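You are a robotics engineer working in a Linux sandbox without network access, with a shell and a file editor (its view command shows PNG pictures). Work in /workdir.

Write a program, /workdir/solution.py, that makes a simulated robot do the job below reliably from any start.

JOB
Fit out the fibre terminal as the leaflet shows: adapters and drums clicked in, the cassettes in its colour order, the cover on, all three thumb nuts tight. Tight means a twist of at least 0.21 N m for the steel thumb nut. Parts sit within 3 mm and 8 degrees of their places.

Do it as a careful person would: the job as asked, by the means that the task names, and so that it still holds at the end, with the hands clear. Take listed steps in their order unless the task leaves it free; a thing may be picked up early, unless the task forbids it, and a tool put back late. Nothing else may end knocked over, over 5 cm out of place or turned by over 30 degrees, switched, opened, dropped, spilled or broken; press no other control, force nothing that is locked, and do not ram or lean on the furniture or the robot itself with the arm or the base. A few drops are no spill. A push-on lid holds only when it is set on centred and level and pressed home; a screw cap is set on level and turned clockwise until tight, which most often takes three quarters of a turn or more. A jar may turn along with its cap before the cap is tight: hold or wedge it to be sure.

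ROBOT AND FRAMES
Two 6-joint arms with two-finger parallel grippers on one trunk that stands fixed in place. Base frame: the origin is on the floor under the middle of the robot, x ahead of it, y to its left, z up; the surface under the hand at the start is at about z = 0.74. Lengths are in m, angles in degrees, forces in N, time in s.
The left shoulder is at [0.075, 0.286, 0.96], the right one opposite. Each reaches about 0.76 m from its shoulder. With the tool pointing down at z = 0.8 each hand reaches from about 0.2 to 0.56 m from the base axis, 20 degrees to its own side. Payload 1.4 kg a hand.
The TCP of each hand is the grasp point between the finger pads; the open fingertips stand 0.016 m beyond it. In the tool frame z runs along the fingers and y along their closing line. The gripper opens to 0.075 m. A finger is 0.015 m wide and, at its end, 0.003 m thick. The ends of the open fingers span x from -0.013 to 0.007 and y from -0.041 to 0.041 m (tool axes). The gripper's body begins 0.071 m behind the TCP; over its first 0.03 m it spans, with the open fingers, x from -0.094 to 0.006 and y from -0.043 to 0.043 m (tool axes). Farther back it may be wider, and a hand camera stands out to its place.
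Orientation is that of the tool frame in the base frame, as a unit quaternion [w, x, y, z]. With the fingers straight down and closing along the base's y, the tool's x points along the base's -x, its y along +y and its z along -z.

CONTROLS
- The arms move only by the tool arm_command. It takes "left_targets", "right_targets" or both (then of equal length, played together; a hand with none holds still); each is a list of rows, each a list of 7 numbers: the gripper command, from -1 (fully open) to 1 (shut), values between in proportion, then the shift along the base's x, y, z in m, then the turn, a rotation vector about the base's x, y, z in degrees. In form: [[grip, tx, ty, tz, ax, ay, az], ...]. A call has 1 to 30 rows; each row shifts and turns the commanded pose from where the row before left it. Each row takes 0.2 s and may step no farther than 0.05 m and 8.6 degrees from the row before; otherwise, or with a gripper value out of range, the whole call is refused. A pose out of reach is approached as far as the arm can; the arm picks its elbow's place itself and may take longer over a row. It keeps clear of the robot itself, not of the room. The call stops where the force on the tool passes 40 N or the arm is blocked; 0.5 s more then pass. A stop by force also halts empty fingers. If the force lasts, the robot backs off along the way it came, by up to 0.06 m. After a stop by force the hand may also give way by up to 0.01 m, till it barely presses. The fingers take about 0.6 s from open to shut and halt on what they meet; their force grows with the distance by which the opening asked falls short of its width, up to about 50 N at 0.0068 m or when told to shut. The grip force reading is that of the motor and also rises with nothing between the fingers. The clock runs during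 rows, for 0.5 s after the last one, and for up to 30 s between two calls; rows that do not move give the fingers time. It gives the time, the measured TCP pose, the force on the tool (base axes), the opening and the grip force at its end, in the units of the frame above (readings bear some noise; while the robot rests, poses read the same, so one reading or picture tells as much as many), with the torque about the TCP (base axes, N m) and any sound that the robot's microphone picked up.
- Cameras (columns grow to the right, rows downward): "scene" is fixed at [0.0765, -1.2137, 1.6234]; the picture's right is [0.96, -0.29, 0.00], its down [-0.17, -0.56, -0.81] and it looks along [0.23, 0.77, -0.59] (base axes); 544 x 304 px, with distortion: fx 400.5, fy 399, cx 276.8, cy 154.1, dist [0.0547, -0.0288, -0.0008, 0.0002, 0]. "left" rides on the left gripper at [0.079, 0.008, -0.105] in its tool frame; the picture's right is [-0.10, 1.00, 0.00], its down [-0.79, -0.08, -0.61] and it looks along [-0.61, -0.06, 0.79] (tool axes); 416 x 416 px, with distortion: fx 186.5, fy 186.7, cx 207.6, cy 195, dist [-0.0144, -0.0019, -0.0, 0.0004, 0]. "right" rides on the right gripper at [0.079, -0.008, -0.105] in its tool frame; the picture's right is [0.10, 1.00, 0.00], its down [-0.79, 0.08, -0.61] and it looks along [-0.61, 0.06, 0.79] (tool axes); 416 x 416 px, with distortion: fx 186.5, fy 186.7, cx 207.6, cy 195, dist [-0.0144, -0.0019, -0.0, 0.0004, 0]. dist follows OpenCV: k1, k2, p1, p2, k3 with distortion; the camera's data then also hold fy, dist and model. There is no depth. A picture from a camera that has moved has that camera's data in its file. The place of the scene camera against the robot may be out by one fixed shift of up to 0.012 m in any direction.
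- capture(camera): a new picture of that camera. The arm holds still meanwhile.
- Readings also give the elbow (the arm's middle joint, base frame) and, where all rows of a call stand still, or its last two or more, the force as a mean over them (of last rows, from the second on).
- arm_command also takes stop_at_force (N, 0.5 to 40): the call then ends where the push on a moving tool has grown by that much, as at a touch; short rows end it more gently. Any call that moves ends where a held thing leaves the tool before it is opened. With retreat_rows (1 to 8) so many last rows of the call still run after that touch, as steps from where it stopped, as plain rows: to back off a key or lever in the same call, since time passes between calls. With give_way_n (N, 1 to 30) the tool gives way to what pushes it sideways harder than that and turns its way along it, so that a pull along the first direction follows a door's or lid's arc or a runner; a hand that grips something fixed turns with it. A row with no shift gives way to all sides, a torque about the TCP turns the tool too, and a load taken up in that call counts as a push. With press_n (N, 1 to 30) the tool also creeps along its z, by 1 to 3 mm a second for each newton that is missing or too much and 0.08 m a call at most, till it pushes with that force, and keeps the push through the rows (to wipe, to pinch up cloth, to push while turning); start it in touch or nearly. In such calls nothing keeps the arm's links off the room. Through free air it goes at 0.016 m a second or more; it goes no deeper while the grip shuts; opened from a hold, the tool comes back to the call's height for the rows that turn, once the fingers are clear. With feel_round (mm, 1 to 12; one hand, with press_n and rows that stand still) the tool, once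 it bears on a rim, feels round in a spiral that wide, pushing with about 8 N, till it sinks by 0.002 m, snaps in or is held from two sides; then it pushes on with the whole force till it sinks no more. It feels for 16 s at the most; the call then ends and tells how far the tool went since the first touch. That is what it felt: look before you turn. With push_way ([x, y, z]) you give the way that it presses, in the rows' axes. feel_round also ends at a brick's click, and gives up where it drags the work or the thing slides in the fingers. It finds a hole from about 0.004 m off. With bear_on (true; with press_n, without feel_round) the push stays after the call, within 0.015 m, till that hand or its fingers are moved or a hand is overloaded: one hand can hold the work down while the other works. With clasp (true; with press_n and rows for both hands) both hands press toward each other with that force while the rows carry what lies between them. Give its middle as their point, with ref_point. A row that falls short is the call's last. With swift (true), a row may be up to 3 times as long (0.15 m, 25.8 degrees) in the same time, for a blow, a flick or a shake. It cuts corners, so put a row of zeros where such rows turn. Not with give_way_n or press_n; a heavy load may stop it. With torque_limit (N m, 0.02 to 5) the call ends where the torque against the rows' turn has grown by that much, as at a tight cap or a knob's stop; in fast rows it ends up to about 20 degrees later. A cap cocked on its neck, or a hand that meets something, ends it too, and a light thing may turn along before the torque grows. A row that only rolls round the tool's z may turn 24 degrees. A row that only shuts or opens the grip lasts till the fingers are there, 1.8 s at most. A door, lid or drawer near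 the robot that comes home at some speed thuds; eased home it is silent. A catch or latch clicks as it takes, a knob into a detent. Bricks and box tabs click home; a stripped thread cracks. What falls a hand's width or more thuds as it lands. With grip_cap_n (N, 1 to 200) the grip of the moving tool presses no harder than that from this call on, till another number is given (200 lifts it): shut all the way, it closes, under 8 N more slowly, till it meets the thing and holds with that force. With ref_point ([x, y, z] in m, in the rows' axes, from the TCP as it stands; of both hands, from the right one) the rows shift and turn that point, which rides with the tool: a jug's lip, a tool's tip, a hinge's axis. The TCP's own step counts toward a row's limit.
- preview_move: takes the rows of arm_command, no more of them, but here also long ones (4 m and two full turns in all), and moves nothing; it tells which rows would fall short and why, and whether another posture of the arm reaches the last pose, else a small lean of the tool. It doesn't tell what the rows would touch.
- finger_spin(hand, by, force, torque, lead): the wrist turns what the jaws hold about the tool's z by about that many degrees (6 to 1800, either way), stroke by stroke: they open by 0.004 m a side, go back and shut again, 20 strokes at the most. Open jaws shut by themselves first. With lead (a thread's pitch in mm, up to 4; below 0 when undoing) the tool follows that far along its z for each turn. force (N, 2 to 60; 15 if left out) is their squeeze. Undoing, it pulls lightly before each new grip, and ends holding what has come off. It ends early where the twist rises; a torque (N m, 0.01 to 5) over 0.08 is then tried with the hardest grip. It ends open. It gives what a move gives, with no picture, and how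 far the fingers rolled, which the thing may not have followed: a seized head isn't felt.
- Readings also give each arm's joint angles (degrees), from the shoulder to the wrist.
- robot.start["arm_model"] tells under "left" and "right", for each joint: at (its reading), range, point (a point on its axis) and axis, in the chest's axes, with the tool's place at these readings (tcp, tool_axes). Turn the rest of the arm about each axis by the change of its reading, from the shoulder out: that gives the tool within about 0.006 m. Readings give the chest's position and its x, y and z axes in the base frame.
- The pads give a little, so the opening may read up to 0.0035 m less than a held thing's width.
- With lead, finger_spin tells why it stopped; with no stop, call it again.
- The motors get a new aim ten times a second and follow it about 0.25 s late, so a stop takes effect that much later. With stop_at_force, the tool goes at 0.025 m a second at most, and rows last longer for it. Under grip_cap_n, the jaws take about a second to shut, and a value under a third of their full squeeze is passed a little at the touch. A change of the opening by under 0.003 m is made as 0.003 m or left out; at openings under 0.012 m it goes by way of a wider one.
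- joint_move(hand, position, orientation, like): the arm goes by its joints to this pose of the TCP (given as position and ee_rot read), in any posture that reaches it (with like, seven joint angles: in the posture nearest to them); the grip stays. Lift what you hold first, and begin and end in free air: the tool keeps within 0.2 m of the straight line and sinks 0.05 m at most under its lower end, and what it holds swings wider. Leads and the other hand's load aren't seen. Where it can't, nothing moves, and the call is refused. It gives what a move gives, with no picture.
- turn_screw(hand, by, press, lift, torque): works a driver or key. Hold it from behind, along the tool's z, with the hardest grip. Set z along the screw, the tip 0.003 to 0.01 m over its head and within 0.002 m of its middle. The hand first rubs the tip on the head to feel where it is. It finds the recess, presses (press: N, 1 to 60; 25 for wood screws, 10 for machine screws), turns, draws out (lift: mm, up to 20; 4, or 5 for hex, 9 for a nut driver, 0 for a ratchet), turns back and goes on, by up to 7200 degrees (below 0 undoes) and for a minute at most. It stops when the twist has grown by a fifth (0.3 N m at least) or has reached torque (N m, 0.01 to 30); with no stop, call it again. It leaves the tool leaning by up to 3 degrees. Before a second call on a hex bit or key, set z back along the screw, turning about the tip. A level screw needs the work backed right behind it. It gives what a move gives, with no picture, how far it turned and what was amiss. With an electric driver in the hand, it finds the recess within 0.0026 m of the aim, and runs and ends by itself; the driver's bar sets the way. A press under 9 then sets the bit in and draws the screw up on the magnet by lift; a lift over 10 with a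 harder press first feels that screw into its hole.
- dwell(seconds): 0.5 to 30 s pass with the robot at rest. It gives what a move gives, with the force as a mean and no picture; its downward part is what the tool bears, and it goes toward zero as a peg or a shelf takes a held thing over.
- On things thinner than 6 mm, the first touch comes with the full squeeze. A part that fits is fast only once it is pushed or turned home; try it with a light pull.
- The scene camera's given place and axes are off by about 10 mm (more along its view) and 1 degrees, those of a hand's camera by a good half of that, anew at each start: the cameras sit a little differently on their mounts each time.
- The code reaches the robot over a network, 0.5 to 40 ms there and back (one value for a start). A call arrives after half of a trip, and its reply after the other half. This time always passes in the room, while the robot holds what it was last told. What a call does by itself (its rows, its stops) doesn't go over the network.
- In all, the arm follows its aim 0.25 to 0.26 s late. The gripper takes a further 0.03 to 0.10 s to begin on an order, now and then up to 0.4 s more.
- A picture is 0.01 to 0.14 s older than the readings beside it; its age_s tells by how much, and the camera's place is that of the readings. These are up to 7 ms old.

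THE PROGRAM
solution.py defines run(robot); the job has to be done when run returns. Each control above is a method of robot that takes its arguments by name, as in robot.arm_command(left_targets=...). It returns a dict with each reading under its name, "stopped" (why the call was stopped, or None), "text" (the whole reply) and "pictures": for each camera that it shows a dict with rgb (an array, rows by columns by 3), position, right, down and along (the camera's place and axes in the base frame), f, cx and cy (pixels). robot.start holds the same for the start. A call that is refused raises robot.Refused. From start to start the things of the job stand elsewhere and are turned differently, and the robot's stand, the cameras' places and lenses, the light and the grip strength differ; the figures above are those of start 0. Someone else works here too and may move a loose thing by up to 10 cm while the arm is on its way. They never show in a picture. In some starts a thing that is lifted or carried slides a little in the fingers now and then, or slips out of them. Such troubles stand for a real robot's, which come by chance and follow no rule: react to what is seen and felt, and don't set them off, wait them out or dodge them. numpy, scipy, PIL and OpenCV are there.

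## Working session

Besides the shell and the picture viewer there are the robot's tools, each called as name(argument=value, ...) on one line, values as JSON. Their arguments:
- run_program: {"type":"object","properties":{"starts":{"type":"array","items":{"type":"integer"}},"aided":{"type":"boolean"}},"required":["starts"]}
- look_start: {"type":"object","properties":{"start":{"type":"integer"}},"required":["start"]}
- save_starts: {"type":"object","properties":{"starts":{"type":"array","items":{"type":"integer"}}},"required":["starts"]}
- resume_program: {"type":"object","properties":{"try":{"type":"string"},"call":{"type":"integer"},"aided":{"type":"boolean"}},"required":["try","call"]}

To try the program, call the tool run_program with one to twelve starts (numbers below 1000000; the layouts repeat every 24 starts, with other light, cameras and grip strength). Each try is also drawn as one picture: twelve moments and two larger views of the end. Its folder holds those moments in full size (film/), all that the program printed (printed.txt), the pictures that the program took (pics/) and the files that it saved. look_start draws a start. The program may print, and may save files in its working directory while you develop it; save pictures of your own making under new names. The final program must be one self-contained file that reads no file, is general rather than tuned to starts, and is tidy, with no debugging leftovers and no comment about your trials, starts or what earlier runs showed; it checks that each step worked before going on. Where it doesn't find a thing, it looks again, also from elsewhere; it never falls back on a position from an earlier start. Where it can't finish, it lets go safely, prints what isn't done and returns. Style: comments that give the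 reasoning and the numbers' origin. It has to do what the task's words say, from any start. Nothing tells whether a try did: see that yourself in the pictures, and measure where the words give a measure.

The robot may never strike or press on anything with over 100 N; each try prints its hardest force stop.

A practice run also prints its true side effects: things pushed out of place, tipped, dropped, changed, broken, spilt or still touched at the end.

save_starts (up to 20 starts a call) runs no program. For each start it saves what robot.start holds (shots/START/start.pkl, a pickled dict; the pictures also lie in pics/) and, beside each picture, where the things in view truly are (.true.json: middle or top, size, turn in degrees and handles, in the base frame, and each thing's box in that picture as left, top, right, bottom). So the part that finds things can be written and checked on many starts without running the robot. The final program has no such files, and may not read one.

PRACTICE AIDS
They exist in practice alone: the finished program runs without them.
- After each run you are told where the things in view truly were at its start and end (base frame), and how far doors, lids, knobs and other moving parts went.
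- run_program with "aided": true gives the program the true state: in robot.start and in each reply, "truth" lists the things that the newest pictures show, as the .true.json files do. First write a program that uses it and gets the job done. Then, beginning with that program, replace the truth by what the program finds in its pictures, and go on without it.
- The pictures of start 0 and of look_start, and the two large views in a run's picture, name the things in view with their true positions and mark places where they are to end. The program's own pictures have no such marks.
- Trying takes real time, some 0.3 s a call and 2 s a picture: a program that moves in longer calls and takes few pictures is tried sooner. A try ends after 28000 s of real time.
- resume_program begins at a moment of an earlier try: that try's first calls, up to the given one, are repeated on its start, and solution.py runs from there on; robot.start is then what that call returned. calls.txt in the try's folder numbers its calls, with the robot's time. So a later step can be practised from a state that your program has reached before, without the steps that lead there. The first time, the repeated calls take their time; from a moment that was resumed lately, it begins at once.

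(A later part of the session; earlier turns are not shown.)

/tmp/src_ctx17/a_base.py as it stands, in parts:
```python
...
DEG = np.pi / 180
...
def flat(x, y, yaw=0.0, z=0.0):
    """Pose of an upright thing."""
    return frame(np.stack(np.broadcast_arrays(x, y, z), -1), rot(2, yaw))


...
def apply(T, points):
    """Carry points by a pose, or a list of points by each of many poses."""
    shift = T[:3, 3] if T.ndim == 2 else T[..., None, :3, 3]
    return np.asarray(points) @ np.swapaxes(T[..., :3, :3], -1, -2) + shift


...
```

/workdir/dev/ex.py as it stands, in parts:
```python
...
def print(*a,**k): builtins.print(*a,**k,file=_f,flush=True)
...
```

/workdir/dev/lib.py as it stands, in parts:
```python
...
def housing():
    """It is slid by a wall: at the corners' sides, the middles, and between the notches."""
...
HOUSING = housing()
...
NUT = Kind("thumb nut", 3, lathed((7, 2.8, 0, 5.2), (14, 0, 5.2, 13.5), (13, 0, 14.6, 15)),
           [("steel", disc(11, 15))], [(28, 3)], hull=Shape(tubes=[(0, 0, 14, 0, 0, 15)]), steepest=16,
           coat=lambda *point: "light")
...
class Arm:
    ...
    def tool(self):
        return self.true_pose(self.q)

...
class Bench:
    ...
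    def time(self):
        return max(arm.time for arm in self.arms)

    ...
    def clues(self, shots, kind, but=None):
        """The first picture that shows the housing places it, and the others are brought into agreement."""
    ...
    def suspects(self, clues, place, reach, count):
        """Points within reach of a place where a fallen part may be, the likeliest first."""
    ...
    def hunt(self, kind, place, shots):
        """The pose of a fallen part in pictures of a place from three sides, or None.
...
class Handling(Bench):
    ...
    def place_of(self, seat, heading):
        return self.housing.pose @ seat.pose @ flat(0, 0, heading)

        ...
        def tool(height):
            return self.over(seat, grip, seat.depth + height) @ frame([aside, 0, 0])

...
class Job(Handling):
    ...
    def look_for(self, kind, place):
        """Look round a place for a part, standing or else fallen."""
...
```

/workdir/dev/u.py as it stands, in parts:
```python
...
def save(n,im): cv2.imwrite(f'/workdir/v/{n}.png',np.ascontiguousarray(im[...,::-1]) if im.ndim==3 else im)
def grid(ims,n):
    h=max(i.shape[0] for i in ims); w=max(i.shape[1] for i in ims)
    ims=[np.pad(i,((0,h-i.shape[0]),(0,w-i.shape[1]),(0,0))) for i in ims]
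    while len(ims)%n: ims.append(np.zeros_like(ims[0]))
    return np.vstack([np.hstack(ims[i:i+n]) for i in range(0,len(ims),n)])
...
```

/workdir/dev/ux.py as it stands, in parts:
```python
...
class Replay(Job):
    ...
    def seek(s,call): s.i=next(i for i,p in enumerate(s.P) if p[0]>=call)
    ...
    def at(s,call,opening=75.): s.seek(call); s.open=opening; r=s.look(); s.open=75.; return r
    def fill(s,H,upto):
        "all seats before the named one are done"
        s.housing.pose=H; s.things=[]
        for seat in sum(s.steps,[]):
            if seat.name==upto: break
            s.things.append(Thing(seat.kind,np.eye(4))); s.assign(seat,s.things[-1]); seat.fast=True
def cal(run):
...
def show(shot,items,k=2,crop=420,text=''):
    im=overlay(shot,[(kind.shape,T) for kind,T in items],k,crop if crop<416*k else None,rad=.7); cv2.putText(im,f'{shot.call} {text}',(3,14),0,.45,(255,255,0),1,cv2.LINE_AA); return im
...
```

View /workdir/v/a.png

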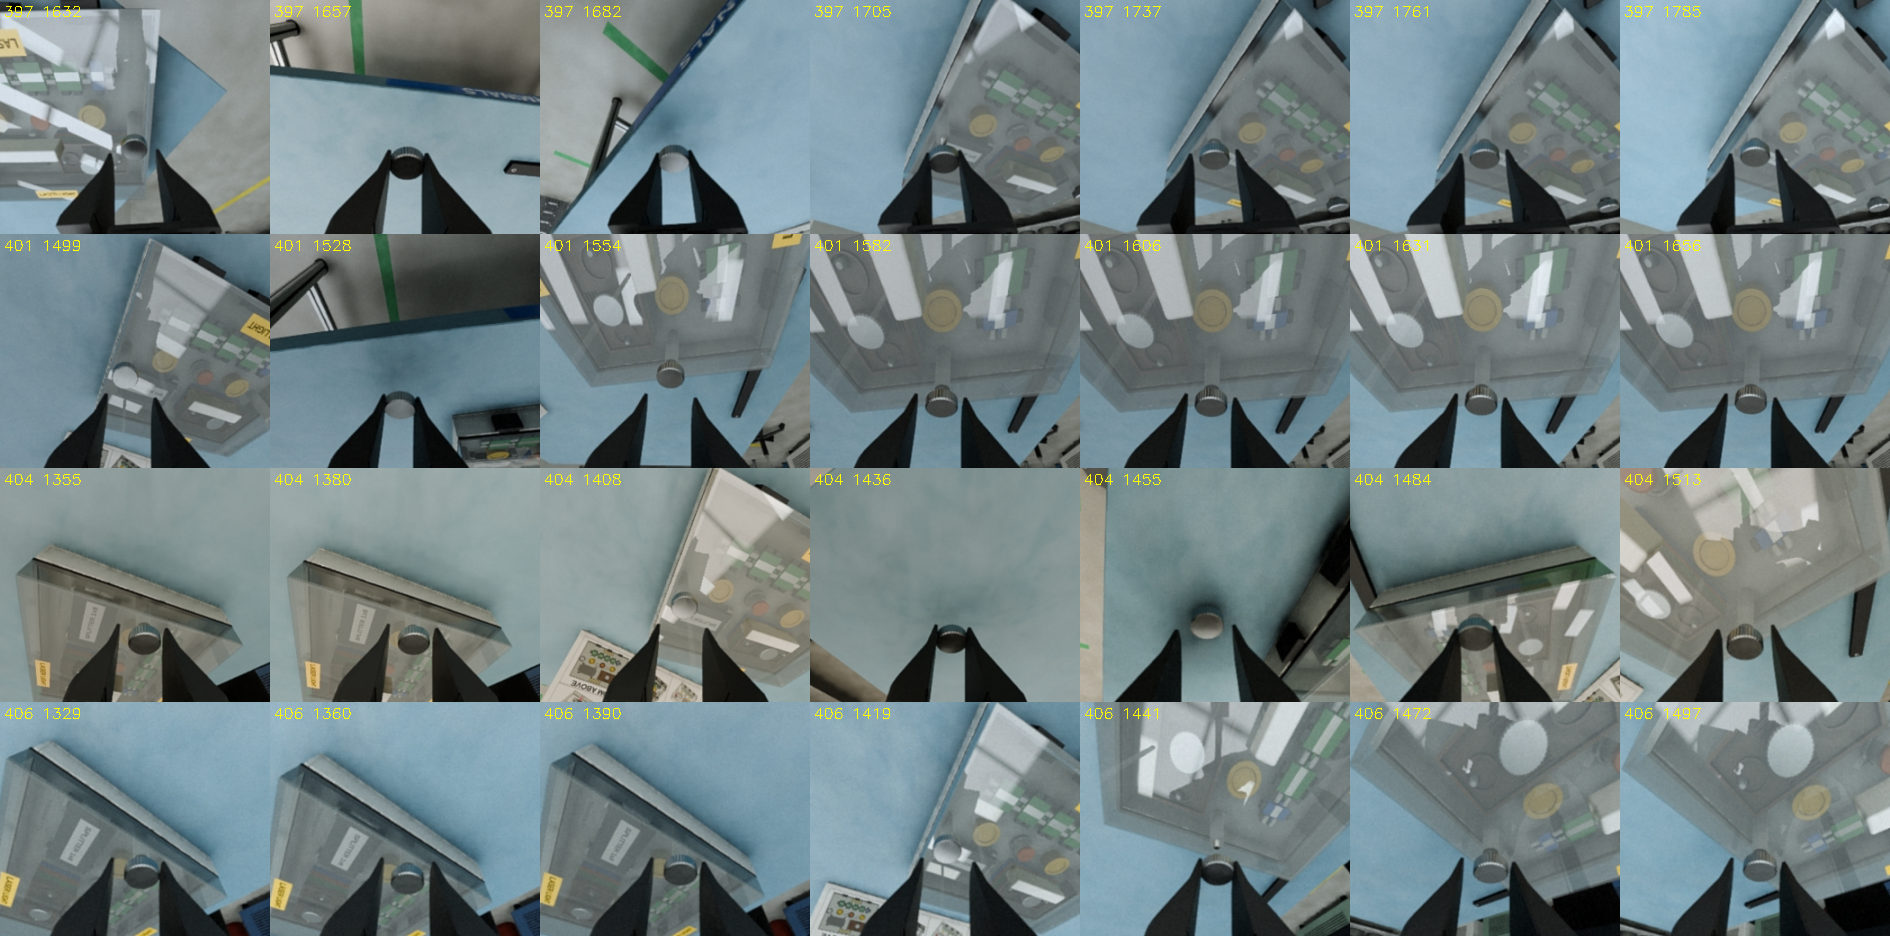

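```bash
cd /workdir/dev; export OMP_NUM_THREADS=1; cat > /tmp/t1.py <<'E'
from ux import *
import sys,time
j=cal('034_start407'); DEV.f=sys.stdout
j.fill(flat(464,-59,-4*DEG),'right cover nut'); j.tumbled={NUT}
print([p[0] for p in j.P if 1905<p[0]<1990], j.table)
shots=[j.at(c) for c in [p[0] for p in j.P if 1917<p[0]<1926]]
t=time.time()
place=apply(j.place_of(j.steps[-1][0],0),[0,0,0])*[1,1,0]; print([ (s.name,j.place_of(s,0)[:3,3]) for s in j.steps[-1]])
place=j.place_of([s for s in j.steps[-1] if s.name.startswith('right')][0],0)[:3,3]*[1,1,0]
pose=j.hunt(NUT,place,shots); print(pose,time.time()-t, DEV.xyw(j.housing.pose))
save('a',grid([show(s,[(HOUSING,j.housing.pose),(NUT,flat(578,-181))],2,900) for s in shots],3))
E
PYTHONPATH=.:$PYTHONPATH python /tmp/t1.py; sed -n 1,60p ../src/a_base.py | grep -n "DEV" | head; cat ../build
```

```text
[1911, 1918, 1921, 1925, 1928, 1931, 1934, 1937, 1940, 1944, 1948, 1951, 1954, 1957, 1960, 1963, 1967, 1970, 1973, 1976, 1979, 1982, 1985, 1988] [[np.int64(363), np.int64(-503)], [np.int64(1003), np.int64(691)]]
[('left cover nut', array([351.3, -51.1,  66.4])), ('right cover nut', array([576.7, -66.9,  66.4]))]
[2882s c1925 p-1] housing [-5.8  5.5  0.2  0.   1.2  1.3] 0.73
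[2882s c1925 p-1] housing [-6.   5.9 -0.3  0.1  1.2  1.3] 0.73
[2882s c1925 p-1] suspect [ 572.7 -170.9   26. ] 0.4
[2882s c1925 p-1] suspect [ 592.7 -162.9    8. ] 0.24
[2882s c1925 p-1] suspect [ 556.7 -170.9   68. ] 0.23
[2882s c1925 p-1] suspect [ 564.7 -150.9    8. ] 0.19
[2882s c1925 p-1] suspect [ 488.7 -150.9    8. ] 0.13
[2882s c1925 p-1] suspect [ 548.7 -170.9   16. ] 0.12
[2882s c1925 p-1] suspect [ 564.7 -126.9    8. ] 0.1
[2882s c1925 p-1] rate 0.49
[2882s c1925 p-1] lie thumb nut [ 578 -163 -152   17   87] [0.65, 0.64, 0.48]
[[  -0.1    1.    -0.   577.9]
 [  -0.1   -0.1   -1.  -163. ]
 [  -1.    -0.1    0.1   16.7]
 [   0.     0.     0.     1. ]] 9.592522859573364 [459 -53  -3   0   0]
#!/bin/bash
# dev/lib.py: all parts with the debug lines; final.py: without them
cd /workdir; (echo "import sys; sys.path.insert(0,'/workdir/dev'); from devtools import DEV"; cat src/[a-z]_*.py) > dev/lib.py
cat src/[a-z]_*.py | grep -v '#dbg' > final.py
```

View /workdir/v/a.png

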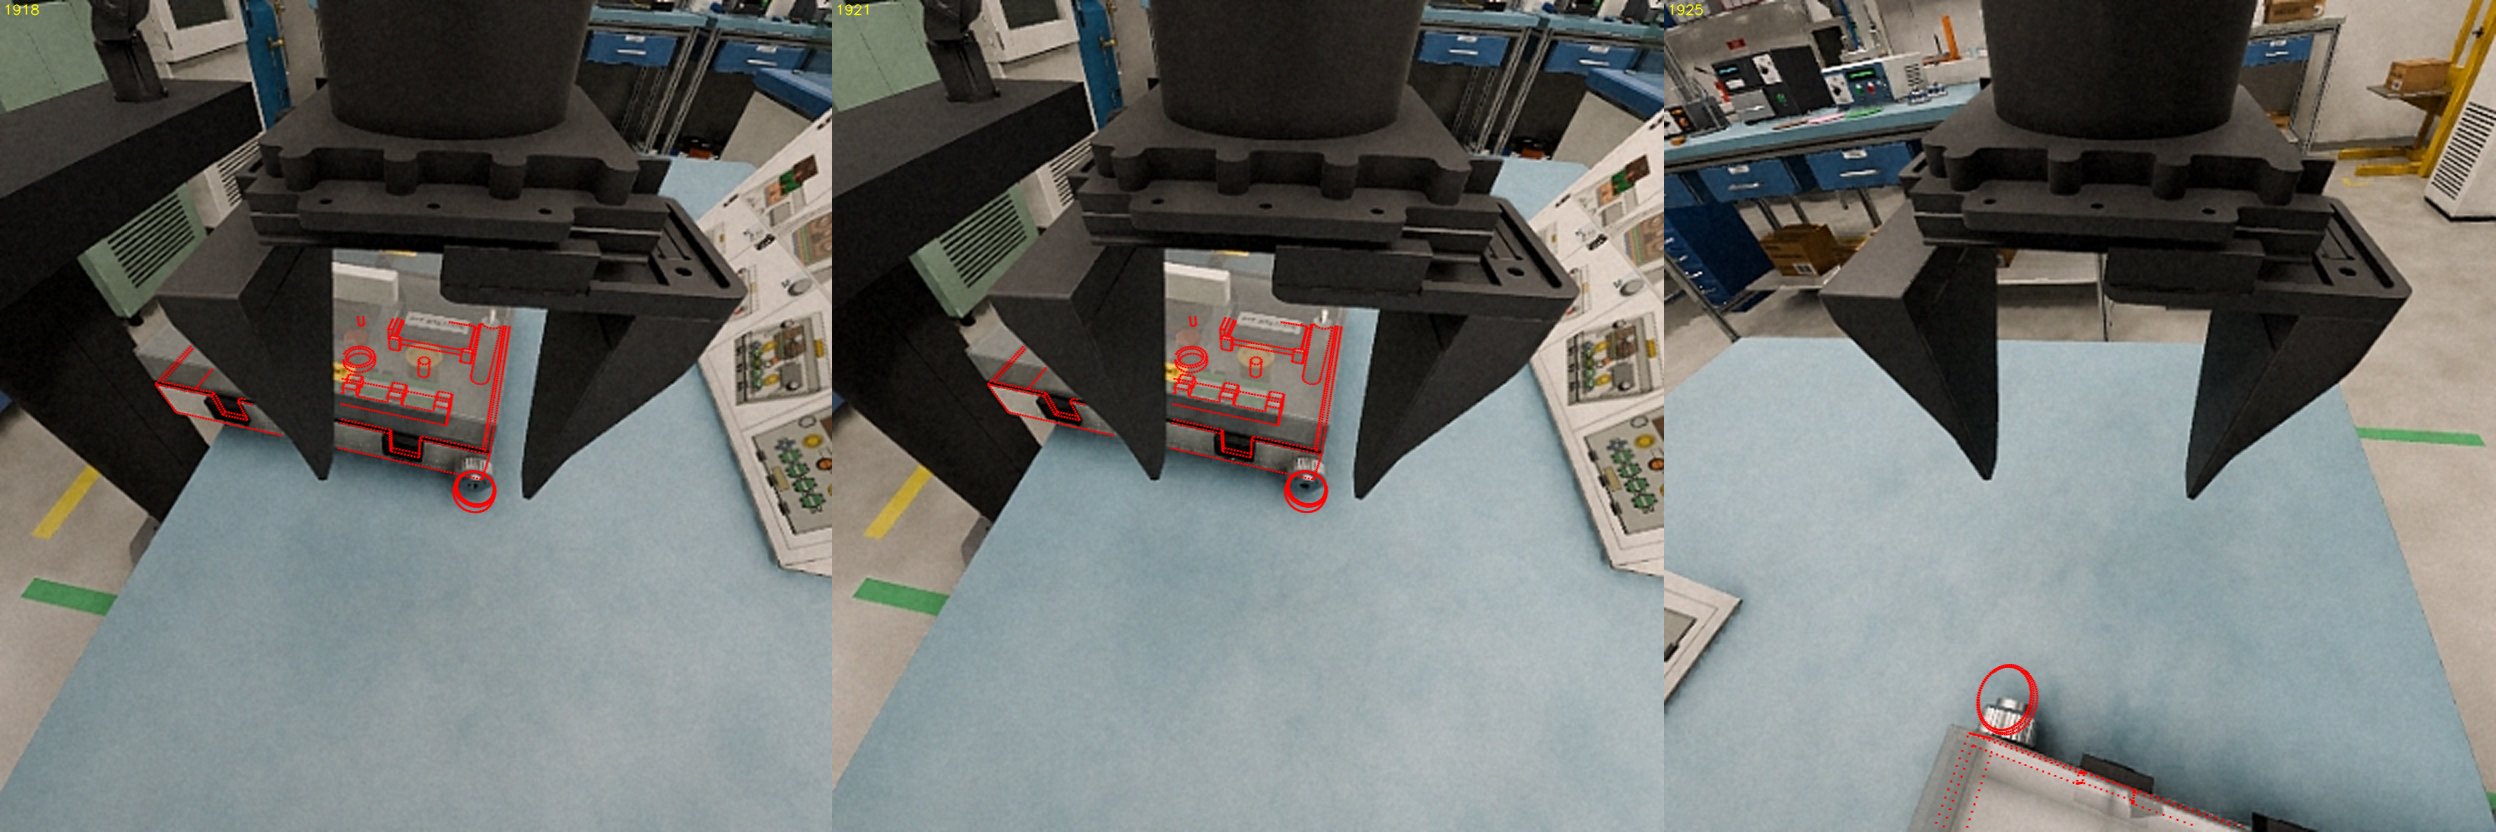

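```bash
cd /workdir/dev; export OMP_NUM_THREADS=1; cat > /tmp/t1.py <<'E'
from ux import *
import sys,time
j=cal('034_start407'); DEV.f=sys.stdout
j.fill(flat(459,-53,-3*DEG),'right cover nut'); j.tumbled={NUT}
def target(s):
    a=s.arm; d=s.tool[:3,:3]@[-np.sin(16*DEG),0,np.cos(16*DEG)]; e=s.pose[:3,3]; return (e-d*e[2]/d[2]).round(), round(e[2]/-d[2])
for c in [p[0] for p in j.P if 1890<p[0]<2200]:
    s=j.at(c); print(c,s.arm.name[0],DEV.xyw(s.tool),*target(s))
E
PYTHONPATH=.:$PYTHONPATH python /tmp/t1.py; grep -n "^NUT" -A12 ../src/c_parts.py; sed -n 1905,1922p ../runs/034_start407/calls.txt
```

```text
1894 r [ 539 -276  179   57  153] [ 531. -281.    0.] 162
1897 r [ 541 -276  164   80  152] [ 554. -285.    0.] 193
1901 r [ 539 -273  164   36  152] [ 511. -271.    0.] 133
1911 r [ 537 -272  164   48  153] [ 519. -273.    0.] 149
1918 r [ 551 -241  -85  130  180] [ 558. -250.    0.] 248
1921 r [ 551 -240  -85  130  180] [ 558. -250.    0.] 248
1925 r [ 540 -249   95  126  172] [ 548. -246.    0.] 243
1928 r [ 438 -207 -137  206  180] [ 450. -203.    0.] 326
1931 r [ 278 -209 -128  208  180] [ 290. -202.    0.] 329
1934 r [ 274 -465  172  208  180] [ 287. -474.    0.] 329
1937 r [ 433 -476 -145  211  180] [ 449. -472.    0.] 332
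1940 r [ 540 -461 -138  201  164] [ 610. -473.    0.] 334
1944 r [ 544 -220 -110  195  164] [ 608. -201.    0.] 327
1948 l [ 440  190 -163  209  177] [459. 199.   0.] 332
1951 l [ 280  192 -172  206  178] [297. 199.   0.] 330
1954 l [ 289  456 -113  206  177] [293. 476.   0.] 330
1957 l [459 463 -65 207 177] [449. 479.   0.] 331
1960 l [563 445 -71 201 163] [607. 480.   0.] 332
1963 l [ 551  197 -127  195  162] [613. 205.   0.] 328
1967 r [ 589 -410  167  226  140] [ 833. -468.    0.] 459
1970 r [ 682 -458 -103  187  140] [ 849. -468.    0.] 372
1973 r [ 623 -373  101  242  140] [ 835. -464.    0.] 457
1976 r [490 -84 143 199 163] [551. -72.   0.] 329
1979 r [388 -56 124 208 180] [391. -70.   0.] 329
1982 r [ 395 -326   82  209  179] [ 387. -340.    0.] 331
1985 r [ 528 -311   84  208  172] [ 546. -340.    0.] 332
1988 r [ 625 -324   85  197  156] [ 706. -345.    0.] 334
1991 r [597 -97 134 173 148] [704. -74.   0.] 326
1995 l [486 106  95 195 163] [543.  64.   0.] 330
1998 l [391  83  56 206 177] [384.  65.   0.] 329
2001 l [380 348  98 206 177] [385. 329.   0.] 330
2004 l [515 361  95 205 171] [548. 329.   0.] 333
2007 l [612 339 121 187 156] [710. 328.   0.] 334
2010 l [635 166  67 173 147] [705.  61.   0.] 337
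2013 l [439 344 160 123 178] [432. 352.   0.] 242
2016 l [ 445  358 -140  129  177] [437. 358.   0.] 248
2019 l [423 345 100 126 177] [426. 354.   0.] 245
2023 r [ 508 -459  129  130  172] [ 510. -470.    0.] 248
2027 r [ 513 -456 -111  125  180] [ 514. -468.    0.] 243
2031 r [ 512 -476   69  127  180] [ 510. -465.    0.] 245
2035 r [ 378 -487  178   92  156] [ 320. -492.    0.] 224
2039 r [ 362 -455  179   50  156] [ 309. -460.    0.] 182
2050 r [ 362 -454  123  127  179] [ 350. -449.    0.] 245
2053 r [ 364 -445 -178  127  180] [ 353. -451.    0.] 245
2056 r [ 352 -457   63  126  180] [ 351. -446.    0.] 244
2059 r [ 471 -502   97   97  156] [ 470. -525.    0.] 214
2063 r [ 453 -497   98   53  156] [ 446. -484.    0.] 156
2075 r [ 400  -48 -179  233  172] [457. -51.   0.] 361
2078 r [ 466 -216  127  203  172] [ 494. -242.    0.] 327
2081 r [ 334 -229  131  210  179] [ 338. -245.    0.] 331
2084 r [ 344 -495   82  211  179] [ 337. -511.    0.] 332
2088 r [ 486 -471   93  207  172] [ 499. -509.    0.] 332
2091 r [ 578 -471   97  191  156] [ 655. -516.    0.] 331
2094 r [ 578 -192  123  186  156] [ 656. -240.    0.] 327
2098 l [492 252  84 209 177] [494. 231.   0.] 333
2101 l [329 249 109 207 177] [337. 232.   0.] 330
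2104 l [325 507 158 208 177] [346. 504.   0.] 331
2107 l [456 514 147 203 170] [504. 506.   0.] 332
2110 l [567 477 167 186 154] [668. 503.   0.] 336
2113 l [582 297 113 181 155] [660. 235.   0.] 330
2116 l [468 155 130 201 170] [501. 120.   0.] 329
2119 l [327 135 120 204 177] [337. 120.   0.] 328
2122 l [327 395 170 207 178] [345. 395.   0.] 330
2125 l [459 407 164 205 169] [508. 396.   0.] 334
2129 l [ 566  379 -169  186  153] [671. 399.   0.] 337
2132 l [567 147 165 187 153] [672. 121.  -0.] 339
2136 r [ 459 -120  170  205  172] [ 500. -132.    0.] 330
2139 r [ 329 -128  180  207  180] [ 342. -135.    0.] 328
2142 r [ 326 -397 -171  209  180] [ 340. -402.    0.] 330
2145 r [ 469 -370  136  207  172] [ 497. -403.    0.] 332
2148 r [ 562 -383  169  189  156] [ 660. -407.    0.] 335
2151 r [ 566 -155 -165  187  155] [ 665. -133.    0.] 334
2155 r [ 452 -508  122  128  180] [ 442. -503.    0.] 246
2158 r [ 453 -499 -179  127  180] [ 442. -505.    0.] 245
2161 r [ 442 -511   62  125  180] [ 441. -499.    0.] 242
2164 r [ 372 -470  178   97  157] [ 314. -475.    0.] 229
2168 r [ 357 -441  179   52  156] [ 304. -446.    0.] 185
2179 r [ 360 -437  125  126  180] [ 348. -432.    0.] 244
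2182 r [ 360 -427 -175  126  180] [ 350. -434.    0.] 244
2185 r [ 351 -440   65  127  179] [ 349. -429.    0.] 245
2188 r [ 437 -208 -137  210  180] [ 451. -203.   -0.] 331
2191 r [ 281 -208 -128  210  180] [ 294. -200.    0.] 331
2194 r [ 274 -465  173  209  180] [ 288. -473.    0.] 330
2197 r [ 434 -477 -145  211  180] [ 450. -474.    0.] 333
175:NUT = Kind("thumb nut", 3, lathed((7, 2.8, 0, 5.2), (14, 0, 5.2, 13.5), (13, 0, 14.6, 15)),
176-           [("steel", disc(11, 15))], [(28, 3)], hull=Shape(tubes=[(0, 0, 14, 0, 0, 15)]), steepest=16,
177-           coat=lambda *point: "light")
178-CAPSULE = Kind("capsule", 1, lathed((10.55, 0, 1.1, 24.4), (10.85, 0, 24.4, 28.9), (9.45, 0, 29.6, 30)),
179-               [("orange", disc(8, 30))], [(22, 12)], hull=Shape(tubes=[(0, 0, 11, 0, 0, 30)]), shrink=-0.15,
180-               coat=lambda x, y, z: "orange" if z > 24.4 else "light")
181-DRUM = Kind("drum", 2, lathed((14.5, 5, 0, 16), (14.5, 0, 16, 19.9), (16.25, 11.6, 19.9, 22.1)),
182-            [("yellow", disc(14, 22))], [(32, 12)], steepest=22)
183-GROMMET = Kind("grommet", 3, grommet_shape(), [("black", np.transpose(mesh(span(12, 6), (-5, 5), (2, 20))))],
184-               [(15, 6), (15, 12, (-8, 0)), (29, 12, (0, 0), 90)], steepest=28, shrink=0.3)
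185-COVER = Kind("cover", 1, Shape([HANDLE], lines=[*cover_lines(), *rectangle(HALF_X, HALF_Y, 0)], spacing=2),
186-             [("yellow", patch(span(27, 6.75), (83, 92), LID)), ("yellow", patch(span(27, 6.75), (-83, -92), LID)),
187-              ("pale", patch(span(30, 10), (-3, 3), 57))],
1905 2856.9 s arm_command
1906 2857.7 s arm_command
1907 2858.4 s arm_command
1908 2859.3 s arm_command
1909 2860.2 s arm_command
1910 2861.2 s dwell
1911 2861.2 s capture
1912 2863.3 s arm_command
1913 2864.2 s arm_command
1914 2865.1 s arm_command
1915 2865.8 s joint_move
1916 2869.9 s arm_command
1917 2870.9 s dwell
1918 2870.9 s capture
1919 2872.4 s arm_command
1920 2873.4 s dwell
1921 2873.4 s capture
1922 2880.1 s arm_command
```

```bash
cd /workdir; cat src/e_arm.py; sed -n 1,130p src/c_parts.py
```

```text
# -------------------------------------------------------------------- arms

STIFFNESS = np.array([80, 80, 80, 10, 10, 10]) * 1e3  # N mm a radian, from pressing on the table
LEAST_BEND = 24 * DEG  # with a straighter elbow the arm follows its rows late and badly
MOST_BEND = 143 * DEG  # beyond it the wrist meets the arm's own base
WIDEST = 75.0
SHUT = 0.0
# The robot stops short of its own beam, a box with this far corner. Spheres (x, y, z in
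# tool axes, radius) give the poses that preview_move refuses for that, to within 10 mm.
BEAM = np.array([145, 412, 103])
SPHERES = np.array([(91, 0, -121, 33), (-45, 0, -150, 68), (-11, 25, -31, 57), (-11, -25, -31, 57),
                    (-79, 50, -53, 34), (-79, -50, -53, 34)])


class Arm:
    """One arm. Its true joint angles are the readings plus offsets that calibration finds."""

    def __init__(self, robot, name):
        self.robot, self.name, self.shoulder = robot, name, SHOULDERS[name]
        self.side = np.sign(self.shoulder[1])
        self.offsets = np.zeros(6)
        self.read(robot.start)
        picture = robot.start["pictures"][name]
        axes = Rotation.from_matrix(np.transpose([picture[k] for k in ("right", "down", "along")]))
        self.lean = np.zeros(3)
        self.bracket = inverse(self.tool) @ frame(np.multiply(picture["position"], 1e3) - TABLE, axes.as_matrix())
        self.eye = self.bracket[:3, 3]  # where the robot takes the camera to be
        self.aim, self.goal, self.asked = self.q, self.tool, WIDEST
        self.trim = np.zeros(3)  # shift of the aim that makes up for friction and sag
        self.weight = 0.0  # of what is held, in N
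        self.thing = self.hold = self.grip = None  # what is held, how, and its pose in the tool's axes
        self.seen = None  # that pose as pictures show it, with their errors
        self.heard = ""
        self.balance = np.ones(3)  # gains of the camera's colours
        self.table_colour = np.log(TABLE_COLOUR)  # as this camera last saw it
        self.in_step = True  # whether the robot's commanded pose is known to be self.aim

    def read(self, reply):
        """Take in the readings. The position has the finest steps, so it is trusted most."""
        w, x, y, z = reply[self.name + "_ee_rot"]
        angles = np.delete(reply[self.name + "_joint angles"], 2) - [0, 0, 0, 0, 90, 0]
        angles = angles * DEG * [-self.side, 1, 1, 1, -self.side, -self.side]
        position = np.multiply(reply[self.name + "_position"], 1e3) - TABLE
        pose, J = forward(self.shoulder, angles)
        turn = rot_vector(Rotation.from_quat([x, y, z, w]).as_matrix() @ pose[:3, :3].T)
        scale = np.r_[[1 / 0.1] * 3, [1 / 0.0006] * 3]  # rounding of the readings: mm, radians
        A, b = J * scale[:, None], np.r_[position - pose[:3, 3], turn] * scale
        self.q = angles + np.linalg.solve(A.T @ A + np.eye(6) / 0.0006 ** 2, A.T @ b)
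        self.opening, self.time = reply[self.name + "_grip_width"] * 1e3, reply["time"]
        self.force = np.array(reply[self.name + "_contact_force"], float)
        self.moment = np.array(reply[self.name + "_moment"], float)  #dbg

    def true_pose(self, q):
        return forward(self.shoulder, q + self.offsets)[0]

    @property
    def mount(self):
        """The camera's pose in the tool's axes; a lean about the fingertips keeps them where they are seen."""
        return nudged(TIP, np.r_[0, 0, 0, self.lean]) @ inverse(TIP) @ self.bracket

    @property
    def tool(self):
        return self.true_pose(self.q)

    @property
    def load(self):
        """The pose of what is held."""
        return self.tool @ self.grip

    @property  #dbg
    def wrench(self):  #dbg
        J = forward(self.shoulder, self.q + self.offsets)[1]  #dbg
        return np.linalg.solve(J.T, STIFFNESS * (self.aim - self.q))  #dbg
  #dbg
    def leeway(self, poses):
        """How far (mm) these poses lie inside the arm's working range.

        The range ends where the elbow is nearly straight or sharply bent, at the beam, in
        front of the other arm, and 3 degrees before each stop; there a degree counts as 3 mm.
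        """
        q, short = backward(self.shoulder, poses)
        read = q - self.offsets
        stops = np.minimum(read - RANGES[:, 0], RANGES[:, 1] - read).min(-1)
        # The wrist's offset brings its stop nearer, the more so the straighter the elbow is.
        early = (self.offsets[3] + 0.5 * DEG) * 85 * DEG / np.maximum(read[..., 2], 30 * DEG)
        stops = np.minimum(stops, np.pi / 2 - early - read[..., 3]) - 3 * DEG
        stops = np.minimum(stops, MOST_BEND - read[..., 2])
        slack = (UPPER_ARM + FOREARM) * (1 - np.cos((LEAST_BEND + self.offsets[2]) / 2))
        centres = apply(poses, SPHERES[:, :3])
        centres[..., 1] = abs(centres[..., 1])
        beam = (np.linalg.norm(np.maximum(centres - BEAM, 0), axis=-1) - SPHERES[:, 3]).min(-1) - 10
        return np.min([3 * stops / DEG, -short - slack, beam, poses[..., 1, 3] * self.side + 240], 0)

    def access(self, poses):
        """The leeway for coming down to these poses from above, where the arm may fall a little short."""
        return np.minimum(self.leeway(poses), self.leeway(raised(poses, 45)) + 12)

    def aim_for(self, pose, push=(0, 0, 0), twist=0.0):
        """The reading to ask for so that the tool comes to the pose and pushes with
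        that force and that twist (N mm) about the vertical."""
        q = backward(self.shoulder, moved(pose, self.trim), LEAST_BEND + self.offsets[2] - 2 * DEG)[0]
        wrench = np.r_[np.add(push, self.weight * UP), 0, 0, twist]
        aim = q - self.offsets + forward(self.shoulder, q)[1].T @ wrench / STIFFNESS
        return np.clip(aim, RANGES[:, 0] + DEG, RANGES[:, 1] - DEG)

    def give(self, pose, push):
        """By how many mm the arm yields to a force at this pose."""
        J = forward(self.shoulder, backward(self.shoulder, pose, LEAST_BEND)[0])[1][:3]
        return np.linalg.norm(J @ (push @ J / STIFFNESS))

    def take_in(self, reply):
        self.read(reply)
        self.heard += " ".join(line for line in reply["text"].splitlines() if line.startswith("heard"))
        if reply["stopped"]:
            self.fall_out(reply["stopped"])

    def fall_out(self, why):
        self.aim, self.goal, self.trim, self.in_step = self.q, self.tool, np.zeros(3), False
        raise Stopped(f"the {self.name} arm: {why}")

    def check_arrival(self, within):
        """Rows that the robot cuts short are not reported, so the pose is checked."""
        if np.linalg.norm((self.goal - self.tool)[:3, 3]) > within:
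            self.fall_out("it did not get to its place")

    def play(self, aims, opening=None, stride=45, **options):
        """Go through the aims by the joints, in rows of at most stride mm, 8 degrees, and 11 at a joint."""
        self.asked = self.asked if opening is None else min(opening, WIDEST)
        rows, last = [], forward(self.shoulder, self.aim)[0]
        for aim in aims:
            for count in itertools.count(int(abs(aim - self.aim).max() / (11 * DEG)) + 1):
                poses = [last] + [forward(self.shoulder, q)[0] for q in np.linspace(self.aim, aim, count + 1)[1:]]
                steps = np.array([np.r_[b[:3, 3] - a[:3, 3], rot_vector(b[:3, :3] @ a[:3, :3].T) / DEG]
                                  for a, b in zip(poses, poses[1:])])
                if (np.linalg.norm(steps.reshape(-1, 2, 3), axis=2) <= [stride, 8.2]).all():
                    break
            rows += [[1 - 2 * self.asked / WIDEST, *(s[:3] / 1e3), *s[3:]] for s in steps]
            self.aim, last = aim, poses[-1]
        for i in range(0, len(rows), 30):
            targets = {self.name + "_targets": np.array(rows[i:i + 30]).tolist()}
            self.take_in(self.robot.arm_command(**targets, **options))

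    def line(self, goal, down=0.0, **options):
        """Move in a straight line, ending with a downward push of so many N."""
        step = step_to(self.goal, goal)
        count = int(max(np.linalg.norm(step[:3]) / 25, np.linalg.norm(step[3:]) / (7 * DEG))) + 1
        shares = np.arange(1, count + 1) / count
        aims = [self.aim_for(between(self.goal, goal, s), -down * UP * (s == 1)) for s in shares]
        self.goal = goal
        self.play(aims, **options)

    def touch(self, goal, down=3.0):
        """Come down onto something at 25 mm a second; four times that may strike with 40 N.

        The push is added only then, as in free air it would bend the wrist aside.
        """
        self.line(goal, stride=5)
        if down:
            self.line(goal, down, stride=5)

    def cross(self, goal, height, fence, opening=None):
        """Go straight up, across by the joints, and straight down to the goal. On the way
        across, the hand and its load stay above the height and short of x = fence."""
        bulk = hand_points(WIDEST, self.mount)
        if self.thing:
            bulk = np.vstack([bulk, apply(self.grip, self.thing.kind.corners)])

        def column(pose):
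            rise = max(height - apply(pose, bulk)[:, 2].min(), 0)
            return [raised(pose, z) for z in np.linspace(0, rise, int(np.ceil(rise / 35)) + 1)]

        up, down = column(self.goal), column(goal)[::-1]
        if not self.in_step:
            self.play([self.aim_for(pose) for pose in up])
            self.fall_in()
            up = up[-1:]
        a, b = (backward(self.shoulder, pose, LEAST_BEND)[0] for pose in (up[-1], down[0]))
        count = int(max(apart(up[-1], down[0]) / 80, abs(b - a).max() / (25 * DEG))) + 1
        across = [column(forward(self.shoulder, q)[0])[-1] for q in np.linspace(a, b, count + 1)[1:-1]]
        across = [moved(pose, [min(fence - apply(pose, bulk)[:, 0].max(), 0), 0, 0]) for pose in across]
        self.goal, self.trim = goal, np.zeros(3)
        self.play([self.aim_for(pose) for pose in up[1:] + across + down + [goal]], opening)
        self.check_arrival(30)

    def fall_in(self):
        """A stop leaves the commanded pose unknown; a joint move to the present aim sets it anew."""
        pose = forward(self.shoulder, self.aim)[0]
        x, y, z, w = Rotation.from_matrix(pose[:3, :3]).as_quat()
        position = ((pose[:3, 3] + TABLE) / 1e3).tolist()
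        with contextlib.suppress(self.robot.Refused):  # then it is tried again on the next way
            self.take_in(self.robot.joint_move(hand=self.name, position=position, orientation=[w, x, y, z]))
            self.in_step = True

    def settle(self, goal, within=(1.0, 1.0, 2.0), tries=4, **options):
        """Move to a pose in free air and correct the aim till the readings agree with it."""
        for _ in range(tries):
            self.line(goal, **options)
            self.catch_up()
            miss = goal[:3, 3] - self.tool[:3, 3]
            if (abs(miss) < within).all():
                break
            self.trim = self.trim + 0.7 * np.clip(miss, -8, 8)
        self.check_arrival(14)

    def catch_up(self):
        """Friction holds the elbow back by a degree. From nearly straight, it lags for seconds by much more."""
        for _ in range(4):
            if abs(self.aim - self.q)[2] > 3 * DEG:
                self.play([self.aim] * 3)

    def jaws(self, opening, **options):
        self.play([self.aim], opening, **options)

    def look(self, clutter):
        """A picture may be 0.14 s older than the readings, so it is only taken with the arm at rest."""
        for _ in range(6):
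            before = self.tool
            self.read(self.robot.dwell(seconds=0.5))
            if np.linalg.norm((self.tool - before)[:3, 3]) < 1:
                break
            DEV('still moving', (self.tool - before)[:3, 3])  #dbg
        shot = Shot(self.robot.capture(camera=self.name)["pictures"][self.name], self, clutter)
        DEV.shot(shot)  #dbg
        return shot

    def find_fingers(self, shots):
        """Set the camera's place on its mount by the outlines of the open fingers.

        It may be 20 mm off, mostly along the view. The fingers are darker than
        nearly anything behind them, so only clear edges count.
        """
        def outline(opening):
            corners = [(FINGER_OUTLINE + [0, opening / 2, 0]) * [1, side, 1] for side in (-1, 1)]
            return Shape(lines=[pair for c in corners for pair in zip(c, c[1:])], spacing=1)

        views = [(shot, outline(shot.opening)) for shot in shots]
        shifts = np.transpose(mesh(span(9, 1), span(9, 1), span(22, 2))) @ self.mount[:3, :3].T
        scores = 0
        for shot, shape in views[:4]:
            shot.refresh()
            shot.fingers[:] = False
            scores = scores + shot.scan(shape, shot.tool @ frame(shifts), most=60)
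        shift = shifts[scores.argmax()]
        for radius in (3, 2, 1.5, 1.5):
            found = []
            for shot, shape in views:
                off, weight, J = shot.measure(shot.tool @ frame(shift), *shape.edges(self.mount[:3, 3]), radius)
                found.append(np.c_[J[:, :3], off, weight ** 2 / (1 + (off / (0.3 * radius)) ** 2)])
            J, off, weight = np.split(np.vstack(found), [3, 4], axis=1)
            shift = shift + np.linalg.solve(J.T @ (J * weight) + 0.01 * np.eye(3), J.T @ (weight * off)).ravel()
        self.bracket = moved(self.bracket, -shift)
        for shot in shots:
            shot.refresh()


# All sizes below were measured in close pictures of the hand cameras. A part's
# origin is the middle of its underside, with x along its longer side.

SLOTS = [(-75.8, 6.7)] + [(-44.3 + 37.9 * i, 13.2) for i in range(4)]  # middle, half width
RAIL_Y, STACK, CRADLE, MIDDLE_ROW, POST_X, NOTCHES = -55, (-55, 47), (62, 47), -8, 113, (-70, 0, 70)
HALF_X, HALF_Y, WALL, RIM, FLOOR = 130, 105, 3.4, 32.8, 3.1
LID = 33.6  # the cover's top, over its own rim
THREAD = 6.6  # turns of a nut on its stud, with a pitch of 1 mm
HANDLE = (-34.5, 34.5, -6.7, 6.7, LID, 57.3)
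FINGERTIPS = np.array([[-6.5, 0, 16], [6.5, 0, 16]])  # the ends of a finger's edge, in tool axes


def housing_solids():
    """Boxes and tubes of the housing without its floor; -y is the notched front."""
    inner_x, inner_y = HALF_X - WALL, HALF_Y - WALL
    boxes = mirrored((inner_x, HALF_X, -HALF_Y, HALF_Y, FLOOR, RIM), y=False)
    boxes += [(-inner_x, inner_x, inner_y, HALF_Y, FLOOR, RIM), (-inner_x, inner_x, -HALF_Y, -inner_y, FLOOR, 11)]
    ends = [-inner_x] + [x + side for x in NOTCHES for side in (-11, 11)] + [inner_x]
    boxes += [(a, b, -HALF_Y, -inner_y, 11, RIM) for a, b in zip(ends[::2], ends[1::2])]
    rail = [(-94, 94, -8, 8, FLOOR, 17)]
    ends = [-94] + [x + side * half for x, half in SLOTS for side in (-1, 1)] + [94]
    for a, b in zip(ends[::2], ends[1::2]):
        rail += mirrored((a, b, 1.7, 8, 17, 24), x=False)
    cradle = [(-36, 36, -20, 20, FLOOR, 9)] + mirrored((40.4, 44.8, -16, 16, FLOOR, 15.5), y=False)
    cradle += mirrored((30, 40, 25.3, 30, FLOOR, 15.7))
    tubes = [(*STACK, 2.7, 0, FLOOR, 46.6), (0, MIDDLE_ROW, 14.6, 11.6, FLOOR, 9)]
    for side in (-1, 1):
        tubes += [(STACK[0] + side * 38, STACK[1], 2.7, 0, FLOOR, 42.8), (side * 62, MIDDLE_ROW, 4.8, 0, FLOOR, 18.5),
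                  (side * POST_X, 0, 8, 0, FLOOR, 63), (side * POST_X, 0, 2.7, 0, 63, 74)]
    return boxes + shifted(rail, 0, RAIL_Y) + shifted(cradle, *CRADLE), tubes


def adapter_shape(half, caps):
    boxes = [(-half, half, -13.7, 13.7, 0, 9)] + mirrored((half, half + 4.7, -1.5, 1.5, 0, 9), y=False)
    for x in caps:
        boxes += mirrored((x - 4.4, x + 4.4, 13.7, 18.9, 1, 8), x=False)
    return Shape(boxes, lines=[((-half, y, 9), (half, y, 9)) for y in (-4.25, 4.25)], spacing=1)


def cassette_shape():
    boxes = [(-50, 50, -28, 28, 0, 4)] + mirrored((-50, 50, 25.1, 28, 4, 9), x=False)
    boxes += mirrored((47.1, 50, -25.1, 25.1, 4, 9), y=False)
    return Shape(boxes, [(0, 0, 9.2, 3.7, 4, 8.5)] + [(x, 0, 12.5, 11.1, 4, 7.5) for x in (-29, 29)])


def grommet_shape():
    return Shape([(-10.6, 10.6, -2.1, 2.1, 3, 22)] + mirrored((-14.2, 14.2, 2.1, 7.5, 0, 22), x=False), spacing=1)


def cover_lines():
    """The cover is clear, so its edges are drawn as lines that nothing of it hides."""
    label = np.array(rectangle(30, 8, LID + 0.3))
    return np.array([*rectangle(HALF_X - 0.8, HALF_Y - 0.8, LID), *label + [0, 87.4, 0], *label - [0, 87.4, 0]])


def housing_shape():
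    boxes, tubes = housing_solids()
    return Shape([(-HALF_X, HALF_X, -HALF_Y, HALF_Y, 0, FLOOR), *boxes], tubes, spacing=2.5)


def patch(xs, ys, z):
    return np.transpose(mesh(xs, ys, [z]))


def disc(radius, z):
    return np.vstack([[0, 0, 0], circle(8) * radius / 2, circle(8) * radius]) + z * UP


# Degrees about the jaws' closing line. At 52 the camera would be as low as the fingertips.
TILTS = (-8, 0, 8, 16, 22, 28, 35, 42, 49)


class Hold:
    """A way to hold a part: across width, with the fingers ending tip above its underside.

    It has one tool pose (in the part's axes) for each heading that the part's symmetry
    makes alike. A rough hold is off the middle, or steep, and only serves to fetch the part.
    """

    def __init__(self, width, tip, tilt, headings, at=(0, 0), turn=0, rough=False):
        self.width, self.tip, self.tilt, self.turn = width, tip, tilt, turn
        self.rough = rough or tilt > 35
        R = pointing(0, tilt * DEG)
        # The middle of the pads' ends comes over the place, their lowest corner to tip.
        position = -R @ [0, 0, 11]
        position[2] = tip - (FINGERTIPS @ R.T)[:, 2].min()
        self.headings = np.multiply(headings, DEG)
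        self.pose = flat(*at, turn * DEG) @ frame(position, R)
        self.poses = flat(0, 0, self.headings) @ self.pose
        self.slack = 5  # by which the shut jaws may miss the width
        self.release = self  # the hold as which the part is put down again


class Kind:
    """A sort of thing. Its marks are points of known colour, the most telling first. Each of
    its grasps is (width, tip, place, turn), the first being the one by which it is fitted.
    Shut fingertips press it home at its button, and draw it along by one of its handles.
    The more the hand is tilted, the flatter the camera's view; tight fits bear less of that.
    Its coat gives the colour at any point of its surface, if that is not all of the first mark's.
    Between the dark fingers, its outline shows so much (mm) smaller as its shrink tells."""

    def __init__(self, name, count, shape, marks=(), grasps=(), hull=None, button=None, handles=None,
                 steepest=35, coat=None, shrink=0.0):
        self.name, self.count, self.shape, self.marks = name, count, shape, marks
        self.steepest, self.shrink = steepest, shrink
        self.coat = coat or (lambda *point: marks[0][0] if marks else "light")
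        self.round = not len(shape.boxes)
        self.height, self.radius = shape.high[2], shape.radius
        self.small = bool(self.radius < 40)  # such a part is easily mistaken, for something else or as it lies
        self.tall = self.height > 2 * shape.high[:2].min()  # such a part may tip
        self.button = np.array(button or (0, 0, self.height))
        self.handles = np.array(handles or [self.button])
        self.hull = hull or (shape if self.round else Shape([np.c_[shape.low, shape.high]], spacing=20))
        self.corners = np.array(list(itertools.product(*np.c_[shape.low, shape.high])))
        self.half = shape.high[:2]
        sides = [np.linspace(a, b, int(np.linalg.norm(np.subtract(b, a)) / 12) + 2)
                 for a, b in rectangle(*self.half, 0)]
        self.outline = circle(12) * self.radius if self.round else np.vstack(sides)
        headings = range(0, 360, 15 if self.round else 180)
        self.holds = [Hold(width, tip, tilt, headings, *place, rough=i > 0)
                      for i, (width, tip, *place) in enumerate(grasps) for tilt in TILTS]
        if self.round:  # it shoots out of fingers that end short of its middle, as steep ones easily do
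            self.holds[-2:] = [Hold(hold.width, min(hold.tip, 6), hold.tilt, headings, (4, 0))
                               for hold in self.holds[-2:]]

    def skin(self):
        """Points of the surface, the normals there, and their colours."""
```

```bash
cd /workdir/dev; export OMP_NUM_THREADS=1; cat > /tmp/t1.py <<'E'
from ux import *
import sys,time
for H in (flat(459,-53,-3*DEG),flat(464,-59,-4*DEG)):
  j=cal('034_start407'); DEV.f=sys.stdout
  j.fill(H,'right cover nut'); j.tumbled={NUT}
  j.seek(1918); j.look_for(NUT,np.array([556.,-250,0])); print([ (t.kind.name,DEV.xyw(t.pose)) for t in j.things if not t.seat])
j.things=[t for t in j.things if t.seat]; j.tumbled={NUT}; j.surveys=0
shots=[j.at(c) for c in [p[0] for p in j.P if 1927<p[0]<1965]]
print(j.suspects(j.clues(shots, NUT), np.r_[np.mean(j.table, 0), 0], 640, 8))
E
PYTHONPATH=.:$PYTHONPATH python /tmp/t1.py
```

```text
[2882s c1925 p-1] housing [-0.5 -0.1  0.1  0.   1.2  0.3] 0.73
[2882s c1925 p-1] INSPECT right cover nut [ 0. -0. -1.  0.  0.  0.] 0.0
[2882s c1925 p-1] housing [-0.1  0.3 -0.1  0.1  1.2  0. ] 0.73
[2882s c1925 p-1] INSPECT right cover nut [ 0. -0. -1.  0.  0.  0.] 0.0
[2882s c1925 p-1] housing [ 1.4  2.6  1.7  2.  -2.  -1.9] 0.69
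[2882s c1925 p-1] housing [ 1.4  2.6  1.7  2.  -2.  -1.9] 0.69
[2882s c1925 p-1] INSPECT right cover nut [-0. -0. -1.  0.  0.  0.] 0.0
[2882s c1925 p-1] housing [-1.1 -3.   0.2 -0.   1.3  1.9] 0.73
[2882s c1925 p-1] housing [-1.3 -2.7 -0.1  0.1  1.2  1.9] 0.72
[2882s c1925 p-1] suspect [ 572. -170.   26.] 0.4
[2882s c1925 p-1] suspect [ 592. -162.    8.] 0.25
[2882s c1925 p-1] suspect [ 556. -170.   68.] 0.22
[2882s c1925 p-1] suspect [ 564. -150.    8.] 0.17
[2882s c1925 p-1] suspect [ 488. -154.    8.] 0.13
[2882s c1925 p-1] suspect [ 548. -170.   16.] 0.11
[2882s c1925 p-1] suspect [ 576. -130.    8.] 0.1
[2882s c1925 p-1] rate 0.52
[2882s c1925 p-1] lie thumb nut [ 577 -163  -30   17   85] [0.63, 0.67, 0.52]
[('thumb nut', array([ 577, -171,  -30,   16,    0]))]
[2882s c1925 p-1] housing [-5.8  5.5  0.2  0.   1.2  1.3] 0.74
[2882s c1925 p-1] INSPECT right cover nut [ 0. -0. -1.  0.  0.  0.] 0.0
[2882s c1925 p-1] housing [-0.2  0.3 -0.1  0.1  1.2  0. ] 0.73
[2882s c1925 p-1] INSPECT right cover nut [ 0. -0. -1.  0.  0.  0.] 0.0
[2882s c1925 p-1] housing [-6.2  3.2 11.   2.6 -1.  -2.1] 0.68
[2882s c1925 p-1] housing [-6.2  3.2 11.   2.6 -1.  -2.1] 0.68
[2882s c1925 p-1] INSPECT right cover nut [-0. -0. -1.  0.  0.  0.] 0.0
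[2882s c1925 p-1] housing [ 6.4 -3.2  0.2 -0.   1.3  2.1] 0.74
[2882s c1925 p-1] housing [ 6.2 -2.9 -0.1  0.1  1.2  2.1] 0.73
[2882s c1925 p-1] suspect [ 572. -170.   26.] 0.4
[2882s c1925 p-1] suspect [ 592. -162.    8.] 0.25
[2882s c1925 p-1] suspect [ 556. -170.   68.] 0.22
[2882s c1925 p-1] suspect [ 564. -150.    8.] 0.17
[2882s c1925 p-1] suspect [ 488. -154.    8.] 0.13
[2882s c1925 p-1] suspect [ 548. -170.   16.] 0.11
[2882s c1925 p-1] suspect [ 576. -130.    8.] 0.1
[2882s c1925 p-1] rate 0.52
[2882s c1925 p-1] lie thumb nut [ 578 -162 -170   17   89] [0.66, 0.63, 0.6]
[('thumb nut', array([ 578, -170, -170,   16,    0]))]
[2942s c1963 p-1] housing [-2.2  0.4 -1.   0.7  0.2 -0.4] 0.76
[2942s c1963 p-1] housing [-1.6  2.6 -4.9  0.7  0.6 -0.2] 0.8
[2942s c1963 p-1] housing [-7.   1.4 -5.9  0.   1.1 -0.7] 0.75
[2942s c1963 p-1] housing [-6.5 -1.4 -3.4 -0.5  0.9 -0.4] 0.74
[2942s c1963 p-1] housing [-3.7  3.4 -6.8 -0.   1.2 -0.2] 0.76
[2942s c1963 p-1] housing [ 1.2 -0.2 -1.2  0.9  0.3 -0.7] 0.73
[2942s c1963 p-1] housing [-0.5  1.  -2.  -0.5  0.2 -0.8] 0.64
[2942s c1963 p-1] housing [-1.5 -0.5 -1.2 -0.1  0.2 -0.9] 0.64
[2942s c1963 p-1] suspect [ 851. -466.   16.] 0.37
[2942s c1963 p-1] suspect [435. 134.   8.] 0.36
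[2942s c1963 p-1] suspect [435. 158.   8.] 0.35
[2942s c1963 p-1] suspect [ 875. -466.   16.] 0.35
[2942s c1963 p-1] suspect [ 823. -466.   16.] 0.35
[2942s c1963 p-1] suspect [431. 182.   8.] 0.34
[2942s c1963 p-1] suspect [ 947. -462.   16.] 0.33
[2942s c1963 p-1] suspect [ 899. -466.   16.] 0.32
[array([ 851., -466.,   16.]), array([435., 134.,   8.]), array([435., 158.,   8.]), array([ 875., -466.,   16.]), array([ 823., -466.,   16.]), array([431., 182.,   8.]), array([ 947., -462.,   16.]), array([ 899., -466.,   16.])]
```

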